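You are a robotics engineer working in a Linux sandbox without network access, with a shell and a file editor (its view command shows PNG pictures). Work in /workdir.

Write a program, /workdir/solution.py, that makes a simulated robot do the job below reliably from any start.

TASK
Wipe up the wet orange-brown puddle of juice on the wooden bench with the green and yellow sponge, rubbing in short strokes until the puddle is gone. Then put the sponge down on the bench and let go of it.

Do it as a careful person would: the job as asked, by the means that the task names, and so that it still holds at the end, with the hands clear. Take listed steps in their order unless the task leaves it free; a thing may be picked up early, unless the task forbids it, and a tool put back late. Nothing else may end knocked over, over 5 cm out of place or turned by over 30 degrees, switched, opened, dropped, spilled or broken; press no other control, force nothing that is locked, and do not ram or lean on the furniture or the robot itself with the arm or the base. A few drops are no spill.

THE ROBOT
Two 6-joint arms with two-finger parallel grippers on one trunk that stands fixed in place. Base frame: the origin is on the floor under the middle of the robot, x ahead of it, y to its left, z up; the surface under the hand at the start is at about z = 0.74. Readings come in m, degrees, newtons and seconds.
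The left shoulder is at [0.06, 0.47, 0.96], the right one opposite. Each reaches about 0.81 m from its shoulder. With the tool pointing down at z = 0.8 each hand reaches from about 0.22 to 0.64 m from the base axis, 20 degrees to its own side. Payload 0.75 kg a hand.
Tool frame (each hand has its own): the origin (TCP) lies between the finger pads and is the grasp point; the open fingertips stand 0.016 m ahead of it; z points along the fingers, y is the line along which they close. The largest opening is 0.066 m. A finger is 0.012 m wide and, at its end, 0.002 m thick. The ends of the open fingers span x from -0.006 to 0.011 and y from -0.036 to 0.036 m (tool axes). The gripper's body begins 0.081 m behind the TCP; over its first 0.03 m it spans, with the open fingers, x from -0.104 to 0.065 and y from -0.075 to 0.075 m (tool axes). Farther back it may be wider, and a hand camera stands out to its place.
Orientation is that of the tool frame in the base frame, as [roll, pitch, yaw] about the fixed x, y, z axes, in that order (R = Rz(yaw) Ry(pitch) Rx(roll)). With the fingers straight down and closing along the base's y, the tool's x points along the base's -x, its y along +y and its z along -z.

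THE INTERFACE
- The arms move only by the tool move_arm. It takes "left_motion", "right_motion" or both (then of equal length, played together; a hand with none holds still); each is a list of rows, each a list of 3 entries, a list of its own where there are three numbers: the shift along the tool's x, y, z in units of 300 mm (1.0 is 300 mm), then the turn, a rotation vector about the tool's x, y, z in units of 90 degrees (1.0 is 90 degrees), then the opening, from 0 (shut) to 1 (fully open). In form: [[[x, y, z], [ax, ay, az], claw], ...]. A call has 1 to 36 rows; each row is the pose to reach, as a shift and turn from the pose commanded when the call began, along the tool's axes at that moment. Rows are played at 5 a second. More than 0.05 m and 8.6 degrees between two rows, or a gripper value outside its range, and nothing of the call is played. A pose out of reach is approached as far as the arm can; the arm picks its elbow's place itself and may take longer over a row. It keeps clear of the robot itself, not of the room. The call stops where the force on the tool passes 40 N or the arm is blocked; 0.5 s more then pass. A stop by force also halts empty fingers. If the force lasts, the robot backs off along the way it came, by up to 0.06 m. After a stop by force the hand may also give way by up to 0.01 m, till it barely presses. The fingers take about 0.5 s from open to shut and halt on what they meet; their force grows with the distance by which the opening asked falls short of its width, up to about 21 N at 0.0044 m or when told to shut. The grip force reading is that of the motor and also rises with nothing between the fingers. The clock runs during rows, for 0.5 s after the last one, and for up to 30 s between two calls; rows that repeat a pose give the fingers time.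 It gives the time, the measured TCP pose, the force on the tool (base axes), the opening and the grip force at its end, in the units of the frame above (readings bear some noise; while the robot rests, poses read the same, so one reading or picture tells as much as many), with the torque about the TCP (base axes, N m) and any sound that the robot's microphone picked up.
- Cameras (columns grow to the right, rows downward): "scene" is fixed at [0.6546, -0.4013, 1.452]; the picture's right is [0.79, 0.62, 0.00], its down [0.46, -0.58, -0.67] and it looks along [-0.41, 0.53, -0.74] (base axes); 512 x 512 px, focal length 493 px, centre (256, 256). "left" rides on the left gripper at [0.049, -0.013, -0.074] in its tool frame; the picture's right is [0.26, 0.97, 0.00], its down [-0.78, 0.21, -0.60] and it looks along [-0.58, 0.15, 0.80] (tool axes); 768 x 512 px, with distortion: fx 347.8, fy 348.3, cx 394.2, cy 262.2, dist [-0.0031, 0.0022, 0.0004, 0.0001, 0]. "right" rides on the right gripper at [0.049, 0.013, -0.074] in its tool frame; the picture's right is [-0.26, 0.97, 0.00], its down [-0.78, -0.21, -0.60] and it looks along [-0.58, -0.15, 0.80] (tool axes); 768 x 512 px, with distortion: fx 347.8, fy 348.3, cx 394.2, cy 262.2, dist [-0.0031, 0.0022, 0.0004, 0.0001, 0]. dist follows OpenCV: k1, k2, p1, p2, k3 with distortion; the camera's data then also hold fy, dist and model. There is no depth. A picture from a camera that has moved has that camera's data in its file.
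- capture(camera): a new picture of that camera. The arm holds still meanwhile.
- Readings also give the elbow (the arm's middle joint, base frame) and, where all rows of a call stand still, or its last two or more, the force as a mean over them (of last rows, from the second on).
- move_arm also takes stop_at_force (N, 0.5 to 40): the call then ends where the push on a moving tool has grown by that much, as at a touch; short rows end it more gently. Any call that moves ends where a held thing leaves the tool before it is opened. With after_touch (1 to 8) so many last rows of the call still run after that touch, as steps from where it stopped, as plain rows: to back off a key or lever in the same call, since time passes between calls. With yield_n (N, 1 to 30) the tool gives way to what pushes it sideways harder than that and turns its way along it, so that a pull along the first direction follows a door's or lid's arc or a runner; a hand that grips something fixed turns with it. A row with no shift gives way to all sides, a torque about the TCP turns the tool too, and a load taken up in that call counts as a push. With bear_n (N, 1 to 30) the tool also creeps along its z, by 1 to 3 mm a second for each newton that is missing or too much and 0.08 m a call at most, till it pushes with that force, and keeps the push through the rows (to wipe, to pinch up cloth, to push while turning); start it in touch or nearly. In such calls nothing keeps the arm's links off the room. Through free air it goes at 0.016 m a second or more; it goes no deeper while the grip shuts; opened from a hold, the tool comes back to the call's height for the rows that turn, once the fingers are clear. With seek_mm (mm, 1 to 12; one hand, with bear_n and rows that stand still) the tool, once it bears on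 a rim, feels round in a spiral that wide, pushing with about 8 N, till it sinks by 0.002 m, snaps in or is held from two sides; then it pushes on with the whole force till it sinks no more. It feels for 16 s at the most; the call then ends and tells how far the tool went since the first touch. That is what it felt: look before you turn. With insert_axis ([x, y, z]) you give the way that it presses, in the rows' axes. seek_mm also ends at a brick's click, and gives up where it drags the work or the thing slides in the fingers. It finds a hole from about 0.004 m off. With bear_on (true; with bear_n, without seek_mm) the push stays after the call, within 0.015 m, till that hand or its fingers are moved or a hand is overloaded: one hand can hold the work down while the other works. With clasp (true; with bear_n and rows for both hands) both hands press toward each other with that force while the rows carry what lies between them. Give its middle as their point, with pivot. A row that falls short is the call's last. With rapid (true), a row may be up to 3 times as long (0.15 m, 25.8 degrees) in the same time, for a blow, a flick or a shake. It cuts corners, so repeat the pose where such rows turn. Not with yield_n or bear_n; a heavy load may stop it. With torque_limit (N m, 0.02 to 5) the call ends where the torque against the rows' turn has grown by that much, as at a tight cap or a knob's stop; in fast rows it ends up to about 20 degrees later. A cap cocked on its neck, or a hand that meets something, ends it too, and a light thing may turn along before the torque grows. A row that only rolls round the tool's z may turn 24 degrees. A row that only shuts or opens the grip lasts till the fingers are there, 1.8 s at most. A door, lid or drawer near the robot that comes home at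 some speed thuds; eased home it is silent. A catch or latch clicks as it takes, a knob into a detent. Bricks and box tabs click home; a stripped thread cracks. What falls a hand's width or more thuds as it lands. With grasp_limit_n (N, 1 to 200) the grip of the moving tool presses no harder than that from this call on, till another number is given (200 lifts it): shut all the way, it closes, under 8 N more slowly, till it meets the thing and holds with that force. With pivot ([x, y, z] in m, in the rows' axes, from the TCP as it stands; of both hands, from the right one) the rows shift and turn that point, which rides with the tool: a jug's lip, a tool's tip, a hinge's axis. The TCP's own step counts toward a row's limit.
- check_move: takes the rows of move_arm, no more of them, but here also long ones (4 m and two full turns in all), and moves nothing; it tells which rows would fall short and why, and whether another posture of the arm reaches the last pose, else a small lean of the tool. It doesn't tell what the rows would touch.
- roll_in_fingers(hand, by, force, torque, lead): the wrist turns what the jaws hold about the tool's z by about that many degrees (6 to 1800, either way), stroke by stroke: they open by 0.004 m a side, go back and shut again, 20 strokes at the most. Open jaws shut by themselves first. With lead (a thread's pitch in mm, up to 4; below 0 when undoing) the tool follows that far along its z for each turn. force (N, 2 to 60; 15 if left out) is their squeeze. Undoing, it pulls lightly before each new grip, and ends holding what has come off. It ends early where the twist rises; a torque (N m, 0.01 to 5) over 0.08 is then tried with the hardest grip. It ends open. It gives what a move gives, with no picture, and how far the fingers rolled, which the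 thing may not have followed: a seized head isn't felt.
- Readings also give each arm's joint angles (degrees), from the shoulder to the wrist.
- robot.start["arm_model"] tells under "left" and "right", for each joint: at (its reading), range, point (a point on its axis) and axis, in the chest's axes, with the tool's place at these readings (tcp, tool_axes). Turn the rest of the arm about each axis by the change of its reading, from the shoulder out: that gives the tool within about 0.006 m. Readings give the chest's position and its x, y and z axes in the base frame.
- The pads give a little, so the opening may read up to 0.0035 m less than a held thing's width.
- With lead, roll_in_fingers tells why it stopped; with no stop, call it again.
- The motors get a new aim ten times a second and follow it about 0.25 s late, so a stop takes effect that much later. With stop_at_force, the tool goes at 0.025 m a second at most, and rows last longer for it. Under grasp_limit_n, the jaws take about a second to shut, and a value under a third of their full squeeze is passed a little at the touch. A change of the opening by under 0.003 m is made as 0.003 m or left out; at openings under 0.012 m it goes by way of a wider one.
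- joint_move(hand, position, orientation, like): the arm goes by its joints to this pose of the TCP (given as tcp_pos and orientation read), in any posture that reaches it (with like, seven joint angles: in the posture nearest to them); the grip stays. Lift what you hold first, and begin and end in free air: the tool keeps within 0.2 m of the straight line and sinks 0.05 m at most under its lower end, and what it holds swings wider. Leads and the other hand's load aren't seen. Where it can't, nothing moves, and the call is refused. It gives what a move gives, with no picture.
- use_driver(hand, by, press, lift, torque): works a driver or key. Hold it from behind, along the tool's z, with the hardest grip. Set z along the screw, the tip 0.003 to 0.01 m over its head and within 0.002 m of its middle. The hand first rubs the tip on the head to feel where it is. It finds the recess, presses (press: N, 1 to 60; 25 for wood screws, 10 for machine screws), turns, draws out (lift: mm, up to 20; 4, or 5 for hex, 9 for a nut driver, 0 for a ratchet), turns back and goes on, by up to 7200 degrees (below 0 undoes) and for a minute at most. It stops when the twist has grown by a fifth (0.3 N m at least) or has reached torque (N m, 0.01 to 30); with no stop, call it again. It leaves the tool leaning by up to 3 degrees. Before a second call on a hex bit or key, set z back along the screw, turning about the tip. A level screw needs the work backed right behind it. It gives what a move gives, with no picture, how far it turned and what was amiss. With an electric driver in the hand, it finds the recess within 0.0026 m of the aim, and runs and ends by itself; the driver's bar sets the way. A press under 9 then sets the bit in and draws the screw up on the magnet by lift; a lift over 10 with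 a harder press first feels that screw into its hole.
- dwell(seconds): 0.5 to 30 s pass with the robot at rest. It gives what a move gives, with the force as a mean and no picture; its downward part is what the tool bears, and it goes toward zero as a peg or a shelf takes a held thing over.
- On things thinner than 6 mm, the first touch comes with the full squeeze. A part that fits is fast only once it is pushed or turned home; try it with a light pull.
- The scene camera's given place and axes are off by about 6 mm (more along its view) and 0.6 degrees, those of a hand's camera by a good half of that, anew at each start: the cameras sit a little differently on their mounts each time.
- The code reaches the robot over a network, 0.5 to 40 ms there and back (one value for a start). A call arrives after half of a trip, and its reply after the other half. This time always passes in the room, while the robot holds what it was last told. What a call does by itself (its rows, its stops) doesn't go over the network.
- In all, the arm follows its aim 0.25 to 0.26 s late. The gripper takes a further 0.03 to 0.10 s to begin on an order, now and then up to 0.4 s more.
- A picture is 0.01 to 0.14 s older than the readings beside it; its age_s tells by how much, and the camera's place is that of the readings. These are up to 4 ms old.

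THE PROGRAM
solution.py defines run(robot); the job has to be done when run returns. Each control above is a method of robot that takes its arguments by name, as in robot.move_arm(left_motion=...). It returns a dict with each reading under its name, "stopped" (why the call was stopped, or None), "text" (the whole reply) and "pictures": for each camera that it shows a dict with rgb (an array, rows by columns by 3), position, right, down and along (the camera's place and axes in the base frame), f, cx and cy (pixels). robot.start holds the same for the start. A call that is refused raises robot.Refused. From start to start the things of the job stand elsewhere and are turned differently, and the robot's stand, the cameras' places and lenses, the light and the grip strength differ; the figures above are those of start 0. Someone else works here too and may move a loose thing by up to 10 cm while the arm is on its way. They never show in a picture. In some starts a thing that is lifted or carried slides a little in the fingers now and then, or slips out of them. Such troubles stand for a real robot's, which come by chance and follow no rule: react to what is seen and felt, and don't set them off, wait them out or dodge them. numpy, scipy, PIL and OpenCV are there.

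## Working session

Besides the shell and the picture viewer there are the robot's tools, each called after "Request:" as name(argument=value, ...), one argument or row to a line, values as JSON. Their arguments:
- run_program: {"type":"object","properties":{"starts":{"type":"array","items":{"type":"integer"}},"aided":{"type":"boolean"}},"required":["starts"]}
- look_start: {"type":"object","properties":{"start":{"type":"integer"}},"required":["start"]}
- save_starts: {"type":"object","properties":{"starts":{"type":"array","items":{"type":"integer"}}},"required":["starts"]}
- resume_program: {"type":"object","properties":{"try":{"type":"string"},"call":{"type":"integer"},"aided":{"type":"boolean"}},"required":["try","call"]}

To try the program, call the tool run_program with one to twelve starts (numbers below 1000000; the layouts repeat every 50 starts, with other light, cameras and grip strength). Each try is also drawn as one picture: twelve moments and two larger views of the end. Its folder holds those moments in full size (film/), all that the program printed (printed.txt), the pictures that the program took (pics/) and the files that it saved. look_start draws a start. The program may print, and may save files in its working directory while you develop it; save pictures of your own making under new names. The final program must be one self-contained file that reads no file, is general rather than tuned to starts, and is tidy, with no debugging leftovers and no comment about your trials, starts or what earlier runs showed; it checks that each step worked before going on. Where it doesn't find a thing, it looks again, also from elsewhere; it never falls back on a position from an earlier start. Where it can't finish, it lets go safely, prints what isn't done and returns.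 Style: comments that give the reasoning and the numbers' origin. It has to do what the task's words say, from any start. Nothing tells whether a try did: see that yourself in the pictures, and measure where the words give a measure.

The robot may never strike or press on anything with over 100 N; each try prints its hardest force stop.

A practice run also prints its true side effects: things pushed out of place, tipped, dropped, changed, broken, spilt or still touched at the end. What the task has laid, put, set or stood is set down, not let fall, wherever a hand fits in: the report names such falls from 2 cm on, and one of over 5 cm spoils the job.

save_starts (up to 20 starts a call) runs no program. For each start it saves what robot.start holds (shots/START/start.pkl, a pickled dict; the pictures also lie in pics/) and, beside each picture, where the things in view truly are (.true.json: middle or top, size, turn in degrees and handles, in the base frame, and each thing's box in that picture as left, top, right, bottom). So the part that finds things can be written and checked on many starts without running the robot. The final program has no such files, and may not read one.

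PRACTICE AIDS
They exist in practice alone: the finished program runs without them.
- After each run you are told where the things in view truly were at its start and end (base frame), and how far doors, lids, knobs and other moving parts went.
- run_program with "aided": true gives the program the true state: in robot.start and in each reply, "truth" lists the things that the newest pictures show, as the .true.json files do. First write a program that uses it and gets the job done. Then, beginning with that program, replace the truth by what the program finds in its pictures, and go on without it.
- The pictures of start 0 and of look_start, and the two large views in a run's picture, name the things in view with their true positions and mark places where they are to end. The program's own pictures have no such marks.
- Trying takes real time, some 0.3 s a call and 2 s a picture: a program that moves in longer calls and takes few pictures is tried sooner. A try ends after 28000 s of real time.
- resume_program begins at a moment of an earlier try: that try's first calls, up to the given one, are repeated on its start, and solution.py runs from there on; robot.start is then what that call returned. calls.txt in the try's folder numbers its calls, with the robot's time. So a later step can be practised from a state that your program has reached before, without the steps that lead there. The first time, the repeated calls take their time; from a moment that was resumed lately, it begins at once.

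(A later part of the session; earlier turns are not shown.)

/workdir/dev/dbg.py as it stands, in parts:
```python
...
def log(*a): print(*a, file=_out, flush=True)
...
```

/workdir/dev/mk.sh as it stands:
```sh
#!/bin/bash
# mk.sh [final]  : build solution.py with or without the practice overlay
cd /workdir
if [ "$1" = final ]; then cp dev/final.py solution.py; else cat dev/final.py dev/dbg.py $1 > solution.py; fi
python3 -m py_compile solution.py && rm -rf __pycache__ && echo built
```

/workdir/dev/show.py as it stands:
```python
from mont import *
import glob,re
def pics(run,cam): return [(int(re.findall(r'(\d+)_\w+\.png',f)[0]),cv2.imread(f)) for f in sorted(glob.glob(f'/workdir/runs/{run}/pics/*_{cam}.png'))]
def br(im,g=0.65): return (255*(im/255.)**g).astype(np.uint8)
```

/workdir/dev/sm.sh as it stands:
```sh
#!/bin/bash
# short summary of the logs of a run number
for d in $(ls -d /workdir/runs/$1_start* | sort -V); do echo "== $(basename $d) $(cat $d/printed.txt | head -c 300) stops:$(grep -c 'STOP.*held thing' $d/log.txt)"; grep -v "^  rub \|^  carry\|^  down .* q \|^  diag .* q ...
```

```bash
cd /workdir && grep -E "rub|touch|held|set_claw|out " runs/014_start27/log.txt | cut -c1-170; echo; grep -E "rub|touch|held|set_claw|out " runs/013_start4/log.txt | cut -c1-190
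```

```text
  set_claw t 22.5 tcp [261.8 -76.2 763.8] F [-5.1 18.1  3.7] gap 45.7 grip 5.7 
held z 763.8 gap 45.7 grip 5.7
  touch_down t 28.6 tcp [377.6  70.6 773.8] F [  5.8 -10.1  -1.9] gap 45.7 grip 5.3 
  touch_down t 30.4 tcp [378.8  69.7 774. ] F [-5.6  6.6  4.5] gap 45.7 grip 5.2 
  rub    t 34.1 tcp [382.1  65.9 759.7] F [-3.9  0.3  8.1] gap 46.0 grip 6.3 
  rub    t 37.6 tcp [396.3  80.9 757.2] F [-0.9 -6.9  9.6] gap 46.0 grip 5.3 
  rub    t 41.4 tcp [415.4  62.  755.7] F [-8.6  3.6  7.5] gap 45.7 grip 5.6 
  rub    t 45.3 tcp [408.5  47.3 755.1] F [-0.1 -5.1  8.5] gap 45.7 grip 5.4 
  rub    t 49.2 tcp [424.   18.2 755. ] F [-1.1 -4.1  7.8] gap 45.7 grip 5.5 
  STOP rub t 51.5 tcp [451.5  37.6 755.3] F [ 2.9 -3.3  1.8] gap 45.7 grip 5.3 stopped in row 9 (left hand): the held thing left the tool
  rub    t 53.3 tcp [437.3  19.8 755. ] F [-14.1  12.3   8.3] gap 45.7 grip 5.8 
  touch_down t 61.0 tcp [306.1 -34.7 784.6] F [ 3.7 -6.7  2. ] gap 46.0 grip 5.7 
  touch_down t 62.5 tcp [304.4 -30.7 771.8] F [ 3.5 -5.8  4.6] gap 46.0 grip 5.9 
  touch_down t 64.3 tcp [303.7 -29.  765.6] F [-2.6  3.3  5.7] gap 46.0 grip 5.6 
  set_claw t 65.8 tcp [303.5 -28.2 762.6] F [-2.1  5.2  3.8] gap 66.0 grip 0.2 
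  out    #13 q 0.90 tips [ -3.    0.4 -20.1] roll 0.6 yaw 1.0 n [ 1.8 -4.1] top [303.  -29.9 766.3] z 762.7
  out    #14 q 0.77 tips [-11.8  -0.4 -27.5] roll -0.0 yaw 0.2 n [ 1.6 -4.3] top [302.1 -30.4 766.1] z 755.4
  out    #15 q 0.83 tips [-35.2  -0.1 -23.3] roll 1.1 yaw 1.6 n [ 0.7 -3. ] top [302.2 -30.9 765.5] z 759.1
  out    #16 q 0.97 tips [-54.2   0.4 -15.6] roll 0.4 yaw -0.2 n [ 1.  -2.8] top [301.1 -30.6 764.7] z 766.4
  out    #17 q 0.97 tips [-73.8   1.6 -12.9] roll -0.5 yaw 0.2 n [ 1.2 -3.2] top [299.9 -31.2 764.2] z 769.3

  STOP   t 23.0 tcp [304.1 -34.2 760.4] F [ 1.7 -3.1 -0.1] gap 46.2 grip 5.0 stopped in row 2 (left hand): the held thing left the tool; the commanded pose is now the measured one
rub 6 places [467.9 122.7 532.   96.1]
  touch  t 34.5 tcp [468.3 113.5 762.2] F [-2.7  1.4  7. ] gap 46.5 grip 5.1 
  STOP   t 38.3 tcp [463.  112.8 758. ] F [ 8.2 -6.8  1.3] gap 46.0 grip 4.9 stopped in row 16 (left hand): the held thing left the tool; the commanded pose is now the measured one
  rub    t 38.3 tcp [463.  112.8 758. ] F [ 8.2 -6.8  1.3] gap 46.0 grip 4.9 stopped in row 16 (left hand): the held thing left the tool; the commanded pose is now the measured one
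  STOP   t 42.4 tcp [466.4 109.9 754.5] F [ 7.5 -7.7  1.2] gap 46.0 grip 5.0 stopped in row 15 (left hand): the held thing left the tool; the commanded pose is now the measured one
  rub    t 42.4 tcp [466.4 109.9 754.5] F [ 7.5 -7.7  1.2] gap 46.0 grip 5.0 stopped in row 15 (left hand): the held thing left the tool; the commanded pose is now the measured one
  rub    t 46.0 tcp [469.3 114.  755.2] F [-2.8 -2.   8.4] gap 45.5 grip 5.8 
  STOP   t 48.2 tcp [486.4 140.4 755.5] F [ 9.9 -9.8  1.1] gap 45.5 grip 5.6 stopped in row 9 (left hand): the held thing left the tool; the commanded pose is now the measured one
  rub    t 48.2 tcp [486.4 140.4 755.5] F [ 9.9 -9.8  1.1] gap 45.5 grip 5.6 stopped in row 9 (left hand): the held thing left the tool; the commanded pose is now the measured one
  STOP   t 50.5 tcp [488.5 139.2 755.6] F [ 3.2 -6.9  1.3] gap 45.5 grip 5.2 stopped in row 9 (left hand): the held thing left the tool; the commanded pose is now the measured one
  rub    t 50.5 tcp [488.5 139.2 755.6] F [ 3.2 -6.9  1.3] gap 45.5 grip 5.2 stopped in row 9 (left hand): the held thing left the tool; the commanded pose is now the measured one
  STOP   t 52.8 tcp [490.6 143.6 755.8] F [-1.5 -1.8  1.5] gap 45.5 grip 6.0 stopped in row 9 (left hand): the held thing left the tool; the commanded pose is now the measured one
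  rub    t 52.8 tcp [490.6 143.6 755.8] F [-1.5 -1.8  1.5] gap 45.5 grip 6.0 stopped in row 9 (left hand): the held thing left the tool; the commanded pose is now the measured one
  STOP   t 56.5 tcp [516.3 119.2 755.4] F [ 10.1 -12.6   0.2] gap 45.5 grip 5.6 stopped in row 17 (left hand): the held thing left the tool; the commanded pose is now the measured one
  rub    t 56.5 tcp [516.3 119.2 755.4] F [ 10.1 -12.6   0.2] gap 45.5 grip 5.6 stopped in row 17 (left hand): the held thing left the tool; the commanded pose is now the measured one
  STOP   t 58.8 tcp [521.  126.3 755.6] F [ 6.3 -8.1  1.3] gap 45.5 grip 5.6 stopped in row 9 (left hand): the held thing left the tool; the commanded pose is now the measured one
  rub    t 58.8 tcp [521.  126.3 755.6] F [ 6.3 -8.1  1.3] gap 45.5 grip 5.6 stopped in row 9 (left hand): the held thing left the tool; the commanded pose is now the measured one
  STOP   t 61.2 tcp [523.6 128.  755.5] F [ 12.6 -12.    2. ] gap 45.5 grip 5.9 stopped in row 10 (left hand): the held thing left the tool; the commanded pose is now the measured one
  rub    t 61.2 tcp [523.6 128.  755.5] F [ 12.6 -12.    2. ] gap 45.5 grip 5.9 stopped in row 10 (left hand): the held thing left the tool; the commanded pose is now the measured one
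  rub    t 65.3 tcp [498.2  96.6 754.9] F [ 2.4 -4.9  8. ] gap 45.5 grip 5.9 
  STOP   t 68.4 tcp [519.9  81.3 753.6] F [ 1.8 -3.2  1.2] gap 45.5 grip 5.7 stopped in row 13 (left hand): the held thing left the tool; the commanded pose is now the measured one
  rub    t 68.4 tcp [519.9  81.3 753.6] F [ 1.8 -3.2  1.2] gap 45.5 grip 5.7 stopped in row 13 (left hand): the held thing left the tool; the commanded pose is now the measured one
  STOP   t 71.4 tcp [523.7  73.7 753.7] F [ 17.8 -17.1   0.8] gap 45.5 grip 5.7 stopped in row 13 (left hand): the held thing left the tool; the commanded pose is now the measured one
  rub    t 71.4 tcp [523.7  73.7 753.7] F [ 17.8 -17.1   0.8] gap 45.5 grip 5.7 stopped in row 13 (left hand): the held thing left the tool; the commanded pose is now the measured one
  STOP   t 74.0 tcp [526.4  76.6 754.6] F [11.1 -9.   0.7] gap 45.5 grip 5.4 stopped in row 11 (left hand): the held thing left the tool; the commanded pose is now the measured one
  rub    t 74.0 tcp [526.4  76.6 754.6] F [11.1 -9.   0.7] gap 45.5 grip 5.4 stopped in row 11 (left hand): the held thing left the tool; the commanded pose is now the measured one
  STOP   t 76.1 tcp [537.7  93.  755. ] F [ 8.4 -9.   0.7] gap 45.5 grip 5.4 stopped in row 8 (left hand): the held thing left the tool; the commanded pose is now the measured one
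  rub    t 76.1 tcp [537.7  93.  755. ] F [ 8.4 -9.   0.7] gap 45.5 grip 5.4 stopped in row 8 (left hand): the held thing left the tool; the commanded pose is now the measured one
  STOP   t 78.4 tcp [540.   95.4 755.2] F [ 13.1 -14.3   0.5] gap 45.5 grip 5.7 stopped in row 9 (left hand): the held thing left the tool; the commanded pose is now the measured one
  rub    t 78.4 tcp [540.   95.4 755.2] F [ 13.1 -14.3   0.5] gap 45.5 grip 5.7 stopped in row 9 (left hand): the held thing left the tool; the commanded pose is now the measured one
  STOP   t 80.8 tcp [539.9  96.6 755. ] F [ 21.  -20.    0.9] gap 45.8 grip 6.4 stopped in row 9 (left hand): the held thing left the tool; the commanded pose is now the measured one
  rub    t 80.8 tcp [539.9  96.6 755. ] F [ 21.  -20.    0.9] gap 45.8 grip 6.4 stopped in row 9 (left hand): the held thing left the tool; the commanded pose is now the measured one
  touch  t 91.6 tcp [304.7  -0.  769.1] F [0.5 0.9 3.8] gap 45.5 grip 5.4 
  out    #14 q 0.95 tips [-10.2  -0.7 -22.7] roll -0.0 yaw -0.1 n [ 1.6 -4.6] top [303.5   0.6 764.4] z 758.2
  out    #15 q 0.91 tips [-23.   -0.7 -22.3] roll -0.4 yaw 3.7 n [ 1.6 -4.8] top [298.7   9.7 764.3] z 758.8
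  out    #16 q 0.95 tips [-30.7  -0.4 -15.8] roll 0.9 yaw 3.0 n [ 2.9 -4.1] top [294.7  20.  763.9] z 765.8
  out    #17 q 0.96 tips [-48.6   0.8 -12.1] roll 1.1 yaw 1.3 n [ 1.6 -2.9] top [292.   21.2 763.4] z 768.9
  out    #18 q 1.00 tips [-69.    2.7 -12.3] roll -0.0 yaw -0.0 n [ 1.7 -3. ] top [289.2  20.8 762.6] z 768.6
```

```bash
cd /workdir && ls runs | cut -d_ -f1 | uniq -c; for n in 003 004 005 006 007 008 009 010 011 012; do d=$(ls -d runs/${n}_* | head -1); echo "== $d"; grep -nE "SQUEEZE *=|grasp_limit|claw *= *0\.|bear_n" $d/solution.py | cut -c1-170; done; ls dev; ls *.md notes* 2>/dev/null
```

```text
      1 003
      4 004
      1 005
      4 006
      2 007
      1 008
      1 009
      4 010
      2 011
      8 012
      8 013
     12 014
     10 015
      6 016
== runs/003_start0
== runs/004_start0
== runs/005_start17
== runs/006_start0
293:    arm.claw=0.0
== runs/007_start14
== runs/008_start14
== runs/009_start29
281:SQUEEZE = 0.68
392:        rd('bear', arm.play([(arm.tcp, arm.axes)] * 8, bear_n=3)); log(arm.reply['text']); arm.look()
395:        rd('rub', arm.play([(c + y * H[:, 1], arm.axes) for y in ys], bear_n=3)); log(arm.reply['text']); arm.look()
403:    rd('bear', arm.play([(arm.tcp, arm.axes)] * 6, bear_n=1)); arm.look()
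== runs/010_start0
20:SQUEEZE = 0.68
474:    arm.play([(arm.tcp, arm.axes)] * 4, bear_n=3)
480:        arm.play(poses[:36], bear_n=3)
491:        arm.play([(arm.tcp, arm.axes)] * 6, bear_n=1)
== runs/011_start14
20:SQUEEZE = 0.68
474:    arm.play([(arm.tcp, arm.axes)] * 4, bear_n=3)
480:        arm.play(poses[:36], bear_n=3)
491:        arm.play([(arm.tcp, arm.axes)] * 6, bear_n=1)
== runs/012_start0
20:SQUEEZE = 0.68
473:    arm.play([(arm.tcp, arm.axes)] * 6, bear_n=force)
502:            stopped = arm.play(poses[:36], bear_n=3)
a.png
chk.py
core.py
core_old.py
dbg.py
exp1.py
exp2.py
exp3.py
exp4.py
faults.py
final.py
fing.pkl
fing.py
fing2.py
fing3.py
fingfit.pkl
grasp.py
left.png
log.py
log.txt
main.py
main_v1.py
main_v2.py
mk.sh
mont.py
pud.py
rect.png
rect.py
right.png
scene0.png
scene1.png
show.py
sm.sh
t1.py
t10.py
t11.py
t12.py
t2.py
t3.py
t4.py
t5.py
t6.py
t7.py
t8.py
t9.py
vis.py
vw.py
```

```bash
cd /workdir && for d in runs/006_* runs/007_* runs/008_* runs/009_*; do echo "== $d"; grep -hiE "gap|grip" $d/printed.txt $d/log.txt 2>/dev/null | cut -c1-190 | head -24; done; sed -n 285,310p runs/006_start0/solution.py; grep -n "claw" runs/007_start14/solution.py runs/008_start14/solution.py | cut -c1-200
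```

```text
== runs/006_start0
gap 0.0152 19.2
gap 0.0152 19.6 [ 289.8 -126.1  787. ]
== runs/006_start14
gap 0.0143 29.7
gap 0.0141 29.6 [ 403.7 -151.8  785. ]
== runs/006_start2
gap 0.0104 31.3
gap 0.0104 30.8 [ 358.4 -124.4  784.9]
== runs/006_start9
gap 0.0176 31.1
gap 0.0175 29.8 [ 401.2 -171.4  783.6]
== runs/007_start14
gap 0.0499 0.1
== runs/007_start2
== runs/008_start14
== runs/009_start29
grasped t 21.4 tcp [267.6  -0.1 771.6] F [-2.7  9.   6.1] gap 43.2 grip 5.6 None
lift t 23.2 tcp [264.6   5.9 784.4] F [-0.3  0.1 -9.1] gap 43.2 grip 5.0 None
near t 25.6 tcp [322.4 213.2 809.3] F [ 6.5 -7.8 -7. ] gap 43.2 grip 5.5 None
over t 27.2 tcp [407.9 141.6 799.2] F [-10.7  11.1   1.8] gap 43.2 grip 6.2 None
down t 29.1 tcp [406.5 143.3 779. ] F [ 2.6 -3.8  4.5] gap 43.2 grip 5.3 None
bear t 31.3 tcp [406.5 143.9 768.7] F [-8.8  7.2  8.6] gap 43.5 grip 6.2 None
left_finger_gap: 0.0435
left_grip_force: 6.2
right_finger_gap: 0.0661
right_grip_force: 0.0
rub t 34.5 tcp [403.3 138.3 767.1] F [-7.2  2.6  9. ] gap 43.5 grip 5.7 None
left_finger_gap: 0.0435
left_grip_force: 5.7
right_finger_gap: 0.0661
right_grip_force: 0.0
lift t 36.1 tcp [401.5 147.3 786.5] F [ 5.4 -6.1 -9.2] gap 43.2 grip 5.6 None
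back t 37.9 tcp [312.9 231.3 816.1] F [ 9.  -9.3 -5.9] gap 43.2 grip 5.5 None
over t 39.7 tcp [406.1 145.9 801.6] F [-10.8  10.5   1.8] gap 43.2 grip 5.6 None
down t 41.7 tcp [408.3 144.4 778.6] F [ 3.9 -2.5  5.8] gap 43.2 grip 5.5 None
bear t 43.9 tcp [407.4 144.9 769. ] F [-8.5  8.4  8.5] gap 43.5 grip 6.1 None
left_finger_gap: 0.0435
left_grip_force: 6.1
right_finger_gap: 0.0661
right_grip_force: 0.0
        err=turn(hd*UP).T@(arm.tcp+dR@arm.axes@TIPS-top)
        print('q %.2f'%fit[2],'mount',arm.mount_shift*1000,round(arm.mount_support,2),'tips',err*1000,'rot',np.degrees(turn_of(A.T@dR@arm.axes)),'dR',np.degrees(turn_of(dR)))
        if h is None: break
        arm.go(top+h*UP-A@TIPS,dR.T@A,settle=1)
    for h in (-0.008,-0.022):
        print(arm.go(top+h*UP-A@TIPS,dR.T@A,step=0.005,settle=1),arm.reply['right_ft_force'],arm.gap)
        v=arm.look(); f=fit_sponge(v,fit[0],fit[1],[.01]*3+[.06]*3,(20,10,5,3))
        print('q %.2f'%f[2],'tips',f[1].T@(arm.tcp+arm.axes@TIPS-f[0])*1000,'moved',(f[0]-fit[0])*1000,np.degrees(turn_of(f[1]@fit[1].T)))
    arm.claw=0.0
    arm.go(arm.tcp,settle=4); print('gap',arm.gap,arm.reply['right_grip_force'])
    arm.look(); robot.capture(camera='scene')
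    arm.go(arm.tcp+0.04*UP,settle=1); print('gap',arm.gap,arm.reply['right_grip_force'],arm.tcp*1000)
    arm.look(); robot.capture(camera='scene')
runs/007_start14/solution.py:212:        self.robot, self.hand, self.claw = robot, hand, 1.0
runs/007_start14/solution.py:232:                 (turn_of(self.axes.T @ axes) / (np.pi / 2)).tolist(), self.claw] for tcp, axes in poses]
runs/007_start14/solution.py:262:        if self.claw == 1.0 and self.mount_support < 0.95:
runs/007_start14/solution.py:312:    arm.claw=(0.75,0.65,0.55,0.45)[trial]
runs/007_start14/solution.py:315:    arm.claw=1.0; arm.go(arm.tcp,settle=3); rel(' open')
runs/008_start14/solution.py:217:        self.robot, self.hand, self.claw = robot, hand, 1.0
runs/008_start14/solution.py:237:                 (turn_of(self.axes.T @ axes) / (np.pi / 2)).tolist(), self.claw] for tcp, axes in poses]
runs/008_start14/solution.py:267:        if self.claw == 1.0 and self.mount_support < 0.95:
```

```bash
cd /workdir && cp dev/final.py dev/final_v1.py && echo "SQUEEZE = 0.5" > dev/ov.py && dev/mk.sh dev/ov.py && tail -2 solution.py | cut -c1-100
```

```text
built
_wrap(Job, 'work', lambda c, r, j: log('END dry', j.dry, 'rounds', j.rounds, 't', j.left.reply['time
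SQUEEZE = 0.5
```

Request:
run_program(
  starts=[27,4,36],
)

```text
start 27: the program ran to its end; ended at 76 s after 63 calls; force stops 0; side effects: none; picture: runs/017_start27/film.png
truly, at the start (base frame, m): sponge middle [0.262, -0.068, 0.756]; work bench top [0.685, 0.32, 0.74], turned -90.0 degrees; right key socket middle [0.445, 0.246, 0.747], slid to -0.0 (shut 0.0, open 0.0); end key socket middle [0.463, 0.247, 0.747], slid to -0.0 (shut 0.0, open 0.0); down key socket middle [0.444, 0.265, 0.747], slid to -0.0 (shut 0.0, open 0.0); up key socket middle [0.462, 0.266, 0.747], slid to -0.0 (shut 0.0, open 0.0); page down key socket middle [0.482, 0.248, 0.747], slid to -0.0 (shut 0.0, open 0.0); left key socket middle [0.443, 0.284, 0.747], slid to -0.0 (shut 0.0, open 0.0); page up key socket middle [0.501, 0.249, 0.747], slid to -0.0 (shut 0.0, open 0.0); ctrl key socket middle [0.442, 0.303, 0.747], slid to -0.0 (shut 0.0, open 0.0); enter key socket middle [0.481, 0.279, 0.747], slid to -0.0 (shut 0.0, open 0.0); backslash key socket middle [0.5, 0.272, 0.747], slid to -0.0 (shut 0.0, open 0.0); home key socket middle [0.52, 0.25, 0.747], slid to -0.0 (shut 0.0, open 0.0); fn key socket middle [0.441, 0.322, 0.747], slid to -0.0 (shut 0.0, open 0.0); close bracket key socket middle [0.499, 0.296, 0.747], slid to -0.0 (shut 0.0, open 0.0); back key socket middle [0.519, 0.278, 0.747], slid to -0.0 (shut 0.0, open 0.0)
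truly, at the end (base frame, m): sponge middle [0.304, -0.03, 0.756]; work bench top [0.685, 0.32, 0.74], turned -90.0 degrees; left key socket middle [0.443, 0.284, 0.747], slid to -0.0 (shut 0.0, open 0.0); down key socket middle [0.444, 0.265, 0.747], slid to -0.0 (shut 0.0, open 0.0); right key socket middle [0.445, 0.246, 0.747], slid to -0.0 (shut 0.0, open 0.0); letter keycap middle [0.471, 0.461, 0.768], turned -90.0 degrees; half-built keyboard middle [0.475, 0.39, 0.75], turned -87.0 degrees; up key socket middle [0.462, 0.266, 0.747], slid to -0.0 (shut 0.0, open 0.0); letter keycap middle [0.47, 0.48, 0.768], turned -90.0 degrees; end key socket middle [0.463, 0.247, 0.747], slid to -0.0 (shut 0.0, open 0.0); enter key socket middle [0.481, 0.279, 0.747], slid to -0.0 (shut 0.0, open 0.0); letter keycap middle [0.49, 0.467, 0.768], turned -90.0 degrees; letter keycap middle [0.469, 0.499, 0.768], turned -90.0 degrees; page down key socket middle [0.482, 0.248, 0.747], slid to -0.0 (shut 0.0, open 0.0); letter keycap middle [0.489, 0.486, 0.768], turned -90.0 degrees; backslash key socket middle [0.5, 0.272, 0.747], slid to -0.0 (shut 0.0, open 0.0)
truly, parts that move: right key socket slides from 0 (shut) to 0 (open) mm: -0 at the start, -0 to -0 on the way, -0 at the end; end key socket slides from 0 (shut) to 0 (open) mm: -0 at the start, -0 to -0 on the way, -0 at the end; down key socket slides from 0 (shut) to 0 (open) mm: -0 at the start, -0 to -0 on the way, -0 at the end; up key socket slides from 0 (shut) to 0 (open) mm: -0 at the start, -0 to -0 on the way, -0 at the end; page down key socket slides from 0 (shut) to 0 (open) mm: -0 at the start, -0 to -0 on the way, -0 at the end; left key socket slides from 0 (shut) to 0 (open) mm: -0 at the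 start, -0 to -0 on the way, -0 at the end; page up key socket slides from 0 (shut) to 0 (open) mm: -0 at the start, -0 to -0 on the way, -0 at the end; ctrl key socket slides from 0 (shut) to 0 (open) mm: -0 at the start, -0 to -0 on the way, -0 at the end

start 4: the program ran to its end; ended at 81 s after 63 calls; force stops 0; side effects: none; picture: runs/017_start4/film.png
truly, at the start (base frame, m): sponge middle [0.289, -0.04, 0.756]; work bench top [0.785, 0.37, 0.74], turned -90.0 degrees; right key socket middle [0.545, 0.296, 0.747], slid to -0.0 (shut 0.0, open 0.0); down key socket middle [0.544, 0.315, 0.747], slid to -0.0 (shut 0.0, open 0.0); left key socket middle [0.543, 0.334, 0.747], slid to -0.0 (shut 0.0, open 0.0); end key socket middle [0.564, 0.297, 0.747], slid to -0.0 (shut 0.0, open 0.0); ctrl key socket middle [0.542, 0.353, 0.747], slid to -0.0 (shut 0.0, open 0.0); up key socket middle [0.563, 0.316, 0.747], slid to -0.0 (shut 0.0, open 0.0); fn key socket middle [0.541, 0.371, 0.747], slid to -0.0 (shut 0.0, open 0.0); shift key socket middle [0.561, 0.342, 0.747], slid to -0.0 (shut 0.0, open 0.0); page down key socket middle [0.583, 0.298, 0.747], slid to -0.0 (shut 0.0, open 0.0); alt key socket middle [0.54, 0.39, 0.747], slid to -0.0 (shut 0.0, open 0.0); slash key socket middle [0.56, 0.368, 0.747], slid to -0.0 (shut 0.0, open 0.0); enter key socket middle [0.581, 0.328, 0.747], slid to -0.0 (shut 0.0, open 0.0); dot key socket middle [0.559, 0.387, 0.747], slid to -0.0 (shut 0.0, open 0.0); quote key socket middle [0.579, 0.359, 0.747], slid to -0.0 (shut 0.0, open 0.0)
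truly, at the end (base frame, m): sponge middle [0.305, 0.001, 0.756]; fn key socket middle [0.541, 0.371, 0.747], slid to -0.0 (shut 0.0, open 0.0); ctrl key socket middle [0.542, 0.353, 0.747], slid to -0.0 (shut 0.0, open 0.0); alt key socket middle [0.54, 0.39, 0.747], slid to -0.0 (shut 0.0, open 0.0); left key socket middle [0.543, 0.334, 0.747], slid to -0.0 (shut 0.0, open 0.0); down key socket middle [0.544, 0.315, 0.747], slid to -0.0 (shut 0.0, open 0.0); right key socket middle [0.545, 0.296, 0.747], slid to -0.0 (shut 0.0, open 0.0); slash key socket middle [0.56, 0.368, 0.747], slid to -0.0 (shut 0.0, open 0.0); shift key socket middle [0.561, 0.342, 0.747], slid to -0.0 (shut 0.0, open 0.0); up key socket middle [0.563, 0.316, 0.747], slid to -0.0 (shut 0.0, open 0.0); end key socket middle [0.564, 0.297, 0.747], slid to -0.0 (shut 0.0, open 0.0); quote key socket middle [0.579, 0.359, 0.747], slid to -0.0 (shut 0.0, open 0.0); semicolon key socket middle [0.578, 0.378, 0.747], slid to -0.0 (shut 0.0, open 0.0); enter key socket middle [0.581, 0.328, 0.747], slid to -0.0 (shut 0.0, open 0.0); page down key socket middle [0.583, 0.298, 0.747], slid to -0.0 (shut 0.0, open 0.0); half-built keyboard middle [0.575, 0.44, 0.75], turned -87.0 degrees
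truly, parts that move: right key socket slides from 0 (shut) to 0 (open) mm: -0 at the start, -0 to -0 on the way, -0 at the end; down key socket slides from 0 (shut) to 0 (open) mm: -0 at the start, -0 to -0 on the way, -0 at the end; left key socket slides from 0 (shut) to 0 (open) mm: -0 at the start, -0 to -0 on the way, -0 at the end; end key socket slides from 0 (shut) to 0 (open) mm: -0 at the start, -0 to -0 on the way, -0 at the end; ctrl key socket slides from 0 (shut) to 0 (open) mm: -0 at the start, -0 to -0 on the way, -0 at the end; up key socket slides from 0 (shut) to 0 (open) mm: -0 at the start, -0 to -0 on the way, -0 at the end; fn key socket slides from 0 (shut) to 0 (open) mm: -0 at the start, -0 to -0 on the way, -0 at the end; shift key socket slides from 0 (shut) to 0 (open) mm: -0 at the start, -0 to -0 on the way, -0 at the end

start 36: the program ran to its end; ended at 79 s after 62 calls; force stops 0; side effects: none; picture: runs/017_start36/film.png
truly, at the start (base frame, m): sponge middle [0.304, 0.035, 0.756]; work bench top [0.685, 0.37, 0.74], turned -90.0 degrees; right key socket middle [0.445, 0.296, 0.747], slid to -0.0 (shut 0.0, open 0.0); down key socket middle [0.444, 0.315, 0.747], slid to -0.0 (shut 0.0, open 0.0); left key socket middle [0.443, 0.334, 0.747], slid to -0.0 (shut 0.0, open 0.0); ctrl key socket middle [0.442, 0.353, 0.747], slid to -0.0 (shut 0.0, open 0.0); end key socket middle [0.464, 0.297, 0.747], slid to -0.0 (shut 0.0, open 0.0); up key socket middle [0.463, 0.316, 0.747], slid to -0.0 (shut 0.0, open 0.0); shift key socket middle [0.461, 0.342, 0.747], slid to -0.0 (shut 0.0, open 0.0); fn key socket middle [0.441, 0.372, 0.747], slid to -0.0 (shut 0.0, open 0.0); page down key socket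 middle [0.483, 0.298, 0.747], slid to -0.0 (shut 0.0, open 0.0); enter key socket middle [0.481, 0.328, 0.747], slid to -0.0 (shut 0.0, open 0.0); slash key socket middle [0.46, 0.368, 0.747], slid to -0.0 (shut 0.0, open 0.0); alt key socket middle [0.44, 0.39, 0.747], slid to -0.0 (shut 0.0, open 0.0); quote key socket middle [0.479, 0.359, 0.747], slid to -0.0 (shut 0.0, open 0.0); dot key socket middle [0.459, 0.387, 0.747], slid to -0.0 (shut 0.0, open 0.0)
truly, at the end (base frame, m): sponge middle [0.305, -0.006, 0.756]; work bench top [0.685, 0.37, 0.74], turned -90.0 degrees; ctrl key socket middle [0.442, 0.353, 0.747], slid to -0.0 (shut 0.0, open 0.0); left key socket middle [0.443, 0.334, 0.747], slid to -0.0 (shut 0.0, open 0.0); down key socket middle [0.444, 0.315, 0.747], slid to -0.0 (shut 0.0, open 0.0); right key socket middle [0.445, 0.296, 0.747], slid to -0.0 (shut 0.0, open 0.0); shift key socket middle [0.461, 0.342, 0.747], slid to -0.0 (shut 0.0, open 0.0); up key socket middle [0.463, 0.316, 0.747], slid to -0.0 (shut 0.0, open 0.0); end key socket middle [0.464, 0.297, 0.747], slid to -0.0 (shut 0.0, open 0.0); quote key socket middle [0.479, 0.359, 0.747], slid to -0.0 (shut 0.0, open 0.0); enter key socket middle [0.481, 0.328, 0.747], slid to -0.0 (shut 0.0, open 0.0); page down key socket middle [0.483, 0.298, 0.747], slid to -0.0 (shut 0.0, open 0.0); half-built keyboard middle [0.475, 0.44, 0.75], turned -87.0 degrees; open bracket key socket middle [0.498, 0.365, 0.747], slid to -0.0 (shut 0.0, open 0.0); close bracket key socket middle [0.499, 0.346, 0.747], slid to -0.0 (shut 0.0, open 0.0); backslash key socket middle [0.5, 0.322, 0.747], slid to -0.0 (shut 0.0, open 0.0)
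truly, parts that move: right key socket slides from 0 (shut) to 0 (open) mm: -0 at the start, -0 to -0 on the way, -0 at the end; down key socket slides from 0 (shut) to 0 (open) mm: -0 at the start, -0 to -0 on the way, -0 at the end; left key socket slides from 0 (shut) to 0 (open) mm: -0 at the start, -0 to -0 on the way, -0 at the end; ctrl key socket slides from 0 (shut) to 0 (open) mm: -0 at the start, -0 to -0 on the way, -0 at the end; end key socket slides from 0 (shut) to 0 (open) mm: -0 at the start, -0 to -0 on the way, -0 at the end; up key socket slides from 0 (shut) to 0 (open) mm: -0 at the start, -0 to -0 on the way, -0 at the end; shift key socket slides from 0 (shut) to 0 (open) mm: -0 at the start, -0 to -0 on the way, -0 at the end; fn key socket slides from 0 (shut) to 0 (open) mm: -0 at the start, -0 to -0 on the way, -0 at the end
```

```bash
cd /workdir && dev/sm.sh 017; for s in 27 4 36; do grep -E "rub|held|set_claw|out " runs/017_start$s/log.txt | cut -c1-150; echo; done
```

```text
== 017_start4  stops:1
puddle [502. 107.1] 5144 ref (([ 3.3, 12.2]), 4968) spot [300. 0.]|grasp left [283.9 -36.6] swing -3 lean 15 wipes True|left 0.14 0 max 0.030 nan 0.54|left 0.05 0 max 0.031 nan 0.00|left 0.1 0 max 0.021 nan 0.00|END dry True rounds 1 t 81.1|
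== 017_start27  stops:0
puddle [412.1 50.1] 5140 ref (([-0.6, 24.8]), 4904) spot [300. -26.]|grasp left [268.9 -75.2] swing 54 lean 5 wipes True|left 0.14 0 max 0.050 nan 0.81|left 0.05 0 max 0.029 nan 0.00|left 0.1 0 max 0.041 nan 0.00|END dry True rounds 1 t 76.0|
== 017_start36  stops:1
puddle [409.2 100. ] 5040 ref (([-14.9, 8.1]), 5320) spot [300. 0.]|grasp left [312.2 29.5] swing -28 lean 5 wipes True|left 0.14 0 max 0.034 nan 0.00|left 0.05 0 max 0.027 nan 0.00|left 0.1 0 max 0.023 nan 0.00|END dry True rounds 1 t 78.7|
  set_claw t 22.0 tcp [262.4 -76.8 765.3] F [-9.6 31.2  4.6] gap 34.3 grip 8.8 
held z 765.3 gap 34.3 grip 8.8
  rub    t 33.5 tcp [373.   71.5 761.3] F [-5.3 -1.4  8.2] gap 34.5 grip 9.1 
  rub    t 37.1 tcp [402.9 100.7 758.8] F [-2.  -6.7  9.2] gap 34.5 grip 9.4 
  rub    t 41.0 tcp [422.5  79.7 758.7] F [-8.9  2.8  9.6] gap 34.5 grip 9.4 
  rub    t 45.2 tcp [398.8  51.8 757.7] F [ 1.3 -9.   8.4] gap 34.5 grip 9.3 
  rub    t 49.1 tcp [420.2  26.1 756.8] F [  3.1 -10.5   8.8] gap 34.5 grip 9.0 
  rub    t 52.6 tcp [449.1  48.6 756.5] F [ 2.3 -8.9  8.8] gap 34.5 grip 9.4 
  set_claw t 64.6 tcp [303.5 -29.  771.2] F [-1.8  3.6  2.5] gap 66.0 grip 0.1 
  out    #13 q 0.93 tips [ -3.1  -0.2 -11.5] roll -0.4 yaw -1.5 n [ 1.8 -4.8] top [303.9 -29.7 766.2] z 771.2
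  out    #14 q 0.87 tips [-10.1   0.  -19.6] roll -0.0 yaw 3.3 n [ 1.3 -5.1] top [304.6 -29.2 765.9] z 763.0
  out    #15 q 0.84 tips [-33.5  -0.3 -20.4] roll 2.1 yaw 1.5 n [ 1.1 -3.1] top [304.  -29.3 766.1] z 762.7
  out    #16 q 0.94 tips [-53.1  -0.1 -12.6] roll 0.2 yaw -0.2 n [ 1.2 -2.8] top [302.8 -29.4 764.8] z 769.6
  out    #17 q 0.97 tips [-72.    0.7 -12.5] roll -0.4 yaw -0.2 n [ 1.3 -3.3] top [301.6 -30.3 764.4] z 769.9

  STOP set_claw t 23.0 tcp [301.9 -30.6 760. ] F [ 1.3 -2.5  0.2] gap 34.7 grip 8.8 stopped in row 4 (left hand): the held thing left the tool
  set_claw t 24.4 tcp [301.9 -30.6 760. ] F [ 2.7 -3.1  0.6] gap 34.7 grip 8.6 
held z 760.0 gap 34.7 grip 8.6
  rub    t 37.9 tcp [462.8 110.  758.1] F [ 2.4 -8.5  8.5] gap 35.0 grip 9.9 
  rub    t 41.5 tcp [491.  152.9 757.3] F [ 1.5 -5.5  9.4] gap 34.5 grip 10.5 
  rub    t 45.4 tcp [509.8 132.5 758.4] F [-10.2   2.7   8.9] gap 34.3 grip 9.2 
  rub    t 49.6 tcp [491.3  97.4 756.8] F [ 1.3 -6.   9.6] gap 34.3 grip 9.5 
  rub    t 53.5 tcp [514.   79.  755.9] F [ 3.  -6.4  8.3] gap 34.3 grip 10.0 
  rub    t 57.1 tcp [541.8 112.6 755.4] F [-6.6  1.3  9.4] gap 35.0 grip 9.4 
  set_claw t 69.2 tcp [305.   -0.8 770.3] F [ 1.  -2.7 -0.2] gap 65.8 grip 0.1 
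  out    #13 q 0.97 tips [ -4.2  -0.5 -10.5] roll 2.1 yaw 2.5 n [ 1.9 -4.4] top [307.2  -4.8 764.2] z 770.2
  out    #14 q 0.91 tips [-12.   -0.8 -18.6] roll -0.4 yaw -1.0 n [ 1.8 -4.8] top [305.2  -5.1 763.5] z 761.7
  out    #15 q 0.99 tips [-26.3  -0.2 -13. ] roll 1.2 yaw 3.6 n [ 1.5 -3.5] top [304.    0.5 763.9] z 768.1
  out    #16 q 0.97 tips [-44.9   0.1 -12.5] roll 0.5 yaw 2.0 n [ 1.5 -3.1] top [301.3   0.6 762.7] z 767.9
  out    #17 q 0.97 tips [-63.3   2.7 -12.9] roll -0.6 yaw -0.3 n [ 1.6 -3.4] top [298.8  -0.3 761.8] z 767.3

  STOP set_claw t 21.3 tcp [313.   39.3 769.8] F [ 5.  -9.6  1.3] gap 34.4 grip 8.5 stopped in row 4 (left hand): the held thing left the tool
  set_claw t 23.1 tcp [313.   39.3 769.7] F [ 4.8 -7.7  1.5] gap 35.0 grip 8.6 
held z 769.7 gap 35.0 grip 8.6
  rub    t 36.2 tcp [356.2 111.5 764.4] F [-3.3 -4.7  7.6] gap 35.3 grip 9.2 
  rub    t 39.7 tcp [391.9 145.2 763.3] F [-0.7 -6.   9.4] gap 35.3 grip 9.5 
  rub    t 43.6 tcp [414.1 122.  763.5] F [-2.7 -2.4 10. ] gap 35.3 grip 8.6 
  rub    t 47.8 tcp [387.2  93.8 763.3] F [-3.4 -2.9  8.1] gap 35.3 grip 9.0 
  rub    t 51.7 tcp [409.8  67.7 763.8] F [-3.4 -2.9  7.8] gap 35.3 grip 9.1 
  rub    t 55.2 tcp [441.   94.  762.9] F [-4.4 -0.1  8.6] gap 35.3 grip 9.4 
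  set_claw t 67.6 tcp [305.   -1.4 770.7] F [-0.3 -0.6  4.2] gap 66.0 grip 0.0 
  out    #12 q 0.98 tips [ -3.9  -0.5 -17.3] roll 1.1 yaw 1.8 n [ 1. -0.] top [305.2  -3.3 771.7] z 770.8
  out    #13 q 0.97 tips [-13.2  -0.5 -24.3] roll 0.3 yaw -0.2 n [0.9 0. ] top [304.9  -3.8 771.8] z 764.0
  out    #14 q 0.92 tips [-35.7  -0.1 -25. ] roll 0.8 yaw 2.4 n [0.4 1.1] top [304.   -3.4 771.9] z 763.4
  out    #15 q 0.99 tips [-55.2   0.4 -15.6] roll 0.3 yaw 0.8 n [0.4 1.6] top [303.2  -3.7 771.6] z 772.6
  out    #16 q 0.99 tips [-75.    0.7 -13. ] roll -0.6 yaw -0.1 n [0.4 1.1] top [302.   -4.4 771.2] z 775.0
```

View /workdir/runs/017_start4/film.png

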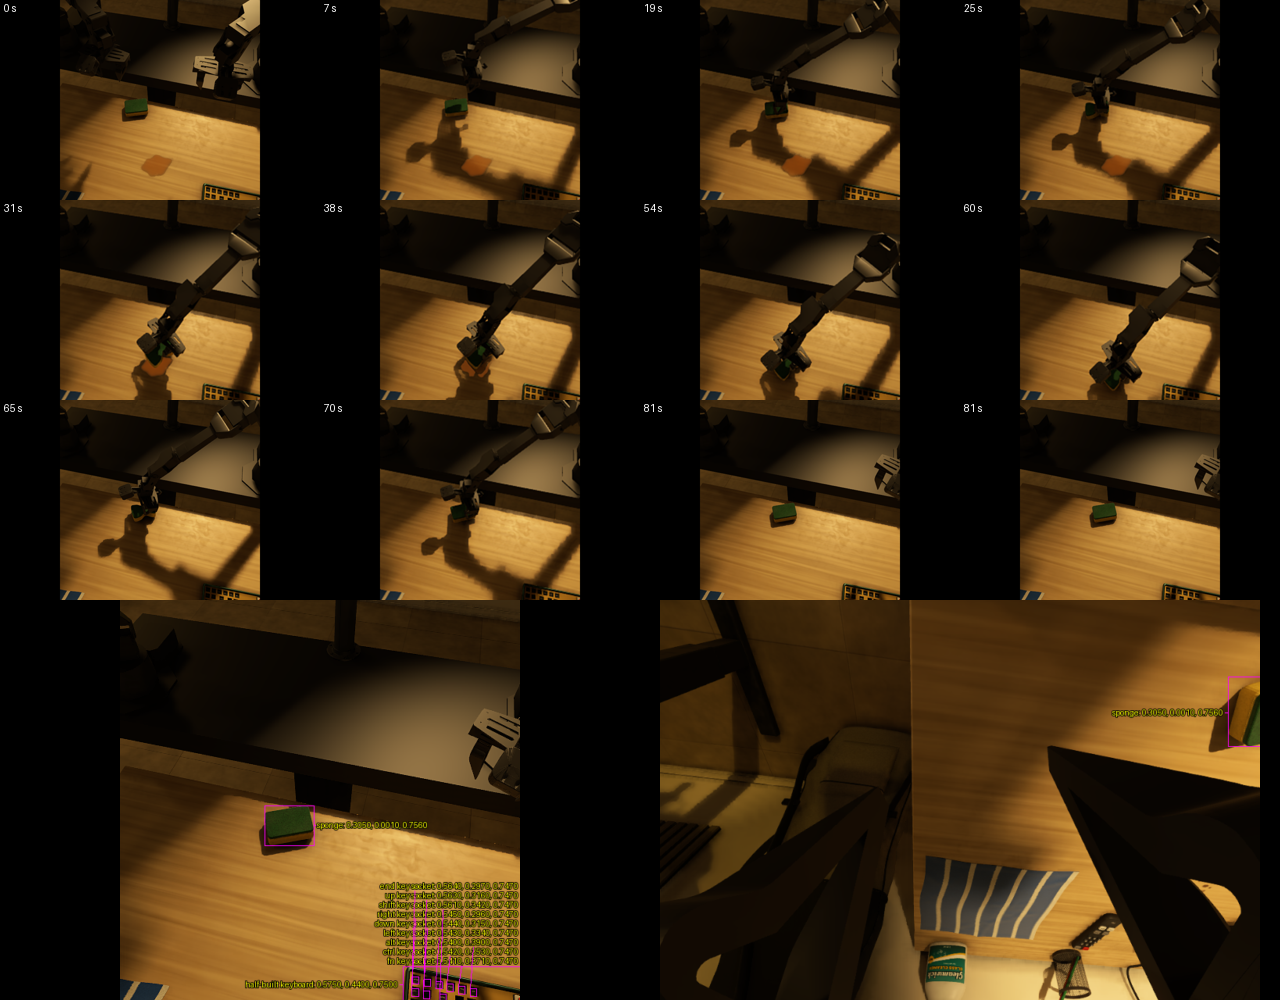

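```bash
cd /workdir && for d in runs/017_* runs/016_* runs/015_*; do python3 - "$d" <<'E'
import re,sys
d=sys.argv[1]
L=open(d+'/log.txt').read().splitlines()
held=None;td=[];g=None
for i,l in enumerate(L):
    if l.strip().startswith('diag') and 'tips' in l: g=float(re.search(r'tips \[([^\]]*)\]',l)[1].split()[2])
    if l.startswith('held'): held=l.split()[2]
    if 'touch_down' in l:
        td.append('%s(%s)'%(re.search(r'tcp \[([^\]]*)\]',l)[1].split()[2], re.search(r'F \[([^\]]*)\]',l)[1].split()[2]))
    elif l.strip().startswith('out') and td and 'tips' in l:
        print(d[5:],'held',held,g,'| set down',' '.join(td),'| tips',re.search(r'tips \[([^\]]*)\]',l)[1].split()[2]); td=[]
    elif l.strip().startswith('rub') and td:
        print(d[5:],'held',held,g,'| pre-rub ',' '.join(td),'| rub z',re.search(r'tcp \[([^\]]*)\]',l)[1].split()[2]); td=[]
E
done
```

```text
017_start27 held 765.3 -20.6 | pre-rub  775.9(-1.6) 776.2(3.) | rub z 761.3
017_start27 held 765.3 -20.6 | set down 777.3(-1.4) 771.4(-1.3) 771.4(2.6) | tips -11.5
017_start36 held 769.7 -19.7 | pre-rub  790.7(5.9) 772.4(5.6) 768.3(8.4) | rub z 764.4
017_start36 held 769.7 -19.7 | set down 788.5(2.4) 777.8(5.6) 773.3(5.4) | tips -17.3
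017_start4 held 760.0 -20.8 | pre-rub  779.8(3.9) 767.3(5.5) 761.8(7.7) | rub z 758.1
017_start4 held 760.0 -20.8 | set down 769.8(-3.4) 770.1(-0.8) | tips -10.5
016_start26 held 768.1 -18.9 | set down 770.6(5.) 767.4(6.9) | tips -19.4
016_start26 held 767.2 -17.8 | pre-rub  787.4(5.2) 770.9(5.4) 766.6(8.5) | rub z 762.7
016_start26 held 767.2 -17.8 | set down 785.5(2.7) 775.8(5.) 769.6(5.) | tips -14.4
016_start29 held 767.3 -19.8 | pre-rub  785.2(4.8) 771.7(6.) 766.2(7.6) | rub z 761.9
016_start29 held 767.3 -19.8 | set down 770.2(4.7) 766.(4.6) | tips -21.3
016_start30 held 764.7 -22.0 | pre-rub  784.9(5.2) 769.4(5.9) 764.4(8.) | rub z 761.4
016_start30 held 764.7 -22.0 | set down 784.6(5.3) 769.7(5.7) 765.2(5.3) | tips -22.1
016_start34 held 770.4 -18.9 | set down 772.8(5.2) 770.6(6.1) | tips -18.6
016_start34 held 769.8 -18.6 | pre-rub  790.7(3.9) 776.4(5.4) 769.7(6.6) | rub z 764.2
016_start34 held 769.8 -18.6 | set down 778.3(-4.4) 778.4(-1.1) | tips -8.9
016_start36 held 771.0 -18.0 | pre-rub  792.1(5.3) 773.9(6.2) 768.4(8.6) | rub z 764.4
016_start36 held 771.0 -18.0 | set down 788.(1.4) 780.4(3.4) 775.4(5.1) | tips -13.2
016_start38 held 768.1 -19.4 | set down 771.6(5.6) 768.4(5.3) | tips -20.3
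015_start25 held 770.2 -19.0 | set down 774.3(5.5) 770.4(5.1) | tips -17.5
015_start25 held 766.9 -19.8 | pre-rub  783.(2.9) 775.2(5.2) 768.1(5.9) | rub z 762.
015_start25 held 766.9 -19.8 | set down 781.4(-0.8) 774.5(2.2) 774.6(3.6) | tips -11.
015_start26 held 767.5 -19.0 | set down 770.6(5.2) 767.2(6.3) | tips -19.9
015_start26 held 767.7 -17.9 | pre-rub  788.4(5.) 771.4(5.9) 767.(7.2) | rub z 763.3
015_start26 held 767.7 -17.9 | set down 784.1(1.6) 779.3(5.6) 769.9(4.) 766.3(4.7) | tips -17.9
015_start30 held 766.5 -20.7 | pre-rub  780.3(0.3) 776.4(5.5) 769.(4.6) | rub z 762.6
015_start30 held 766.5 -20.7 | set down 784.5(3.7) 775.6(5.5) 770.9(4.6) | tips -17.4
015_start33 held 772.6 -20.9 | pre-rub  791.9(3.8) 778.6(6.6) 772.4(7.1) | rub z 764.5
015_start33 held 765.3 -20.3 | pre-rub  784.4(5.) 768.(6.3) 764.(9.) | rub z 760.8
015_start33 held 765.3 -20.3 | set down 783.9(0.6) 776.1(5.7) 772.7(6.) | tips -16.6
015_start33 held 766.8 -20.2 | pre-rub  783.6(-0.6) 778.8(4.4) 771.8(4.5) 765.4(7.5) | rub z 761.7
015_start33 held 766.8 -20.2 | set down 787.3(3.1) 775.6(5.3) 770.3(4.9) | tips -17.4
015_start35 held 772.5 -17.1 | pre-rub  776.(5.1) 769.9(7.) | rub z 766.9
015_start35 held 772.5 -17.1 | set down 787.5(0.9) 783.3(5.) 773.8(3.5) 772.8(5.8) | tips -18.7
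015_start35 held 772.3 -17.4 | pre-rub  791.(4.9) 777.6(5.6) 771.9(7.7) | rub z 767.
015_start35 held 772.3 -17.4 | set down 776.3(4.6) 771.(5.) | tips -19.2
015_start36 held 770.3 -18.5 | pre-rub  789.8(4.6) 775.(5.7) 769.3(6.3) | rub z 764.
015_start36 held 770.3 -18.5 | set down 788.3(4.8) 775.9(4.9) 771.5(4.7) | tips -17.7
015_start37 held 767.2 -19.8 | set down 770.3(4.6) 767.1(6.6) | tips -18.4
015_start37 held 770.8 -16.3 | pre-rub  791.(3.7) 777.6(6.8) 771.3(7.) | rub z 764.5
015_start37 held 770.8 -16.3 | set down 787.7(0.) 783.2(4.9) 774.(5.7) 769.7(6.1) | tips -16.6
015_start38 held 768.0 -20.1 | set down 771.9(4.4) 768.2(6.4) | tips -21.1
```

```bash
cd /workdir && ls runs/017_start36/film runs/017_start36/pics | head -80; cat dev/chk.py | head -40
```

```text
runs/017_start36/film:
00_0s.png
01_7s.png
02_19s.png
03_25s.png
04_31s.png
05_44s.png
06_52s.png
07_61s.png
08_68s.png
09_73s.png
10_79s.png
11_79s.png

runs/017_start36/pics:
000_left.json
000_left.png
000_right.json
000_right.png
000_scene.json
000_scene.png
003_left.json
003_left.png
007_left.json
007_left.png
009_left.json
009_left.png
011_left.json
011_left.png
013_left.json
013_left.png
016_left.json
016_left.png
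018_left.json
018_left.png
020_left.json
020_left.png
022_left.json
022_left.png
024_left.json
024_left.png
027_left.json
027_left.png
052_scene.json
052_scene.png
058_left.json
058_left.png
060_left.json
060_left.png
062_left.json
062_left.png
064_left.json
064_left.png
067_left.json
067_left.png
069_left.json
069_left.png
071_left.json
071_left.png
074_scene.json
074_scene.png
import sys; sys.path.insert(0,'/workdir/dev')
from show import *
import os
def shots(run):
    fs=sorted(glob.glob(f'/workdir/runs/{run}/pics/*_left.png')+glob.glob(f'/workdir/runs/{run}/pics/*_right.png'))
    return [None]+[f for f in fs if not os.path.basename(f).startswith('000')]
if __name__=='__main__':
    run=sys.argv[1]; S=shots(run); ims=[]
    for k in map(int,sys.argv[2:]):
        im=br(cv2.imread(S[k]),0.8); cv2.putText(im,str(k),(5,40),0,1.2,(255,255,255),2); ims.append(im)
        f=f'/workdir/runs/{run}/red{k}.npz'
        if os.path.exists(f):
            d=np.load(f); red=d['red']; ref=d['ref']; i,j=np.argwhere(ref).mean(0).astype(int)
            c=cv2.applyColorMap(np.clip(80+np.nan_to_num(red)*700,0,255).astype(np.uint8),cv2.COLORMAP_JET); c[np.isnan(red)]=0
            c[ref&~cv2.erode(ref.astype(np.uint8),None).astype(bool)]=255
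            ims.append(cv2.resize(c[i-64:i+64,j-96:j+96],(768,512),interpolation=0))
    cv2.imwrite('/workdir/dev/a.png',mont(ims,2 if len(ims)<5 else 3,640 if len(ims)<5 else 520))
```

```bash
cd /workdir && python3 - <<'E'
import cv2,numpy as np,glob
ims=[]
for f in ['runs/017_start36/film/03_25s.png','runs/017_start36/film/05_44s.png','runs/017_start36/pics/052_scene.png',sorted(glob.glob('runs/016_start36/film/*'))[5]]:
    im=cv2.imread(f); print(im.shape)
    h,w=im.shape[:2]
    c=im[int(h*.42):int(h*.92),int(w*.2):int(w*.7)]
    c=(255*(c/255.)**0.65).astype(np.uint8)
    ims.append(cv2.resize(c,(600,600),interpolation=cv2.INTER_CUBIC))
cv2.imwrite('dev/a.png',np.vstack([np.hstack(ims[:2]),np.hstack(ims[2:])]))
E
```

```text
(400, 640, 3)
(400, 640, 3)
(512, 512, 3)
(400, 640, 3)
```

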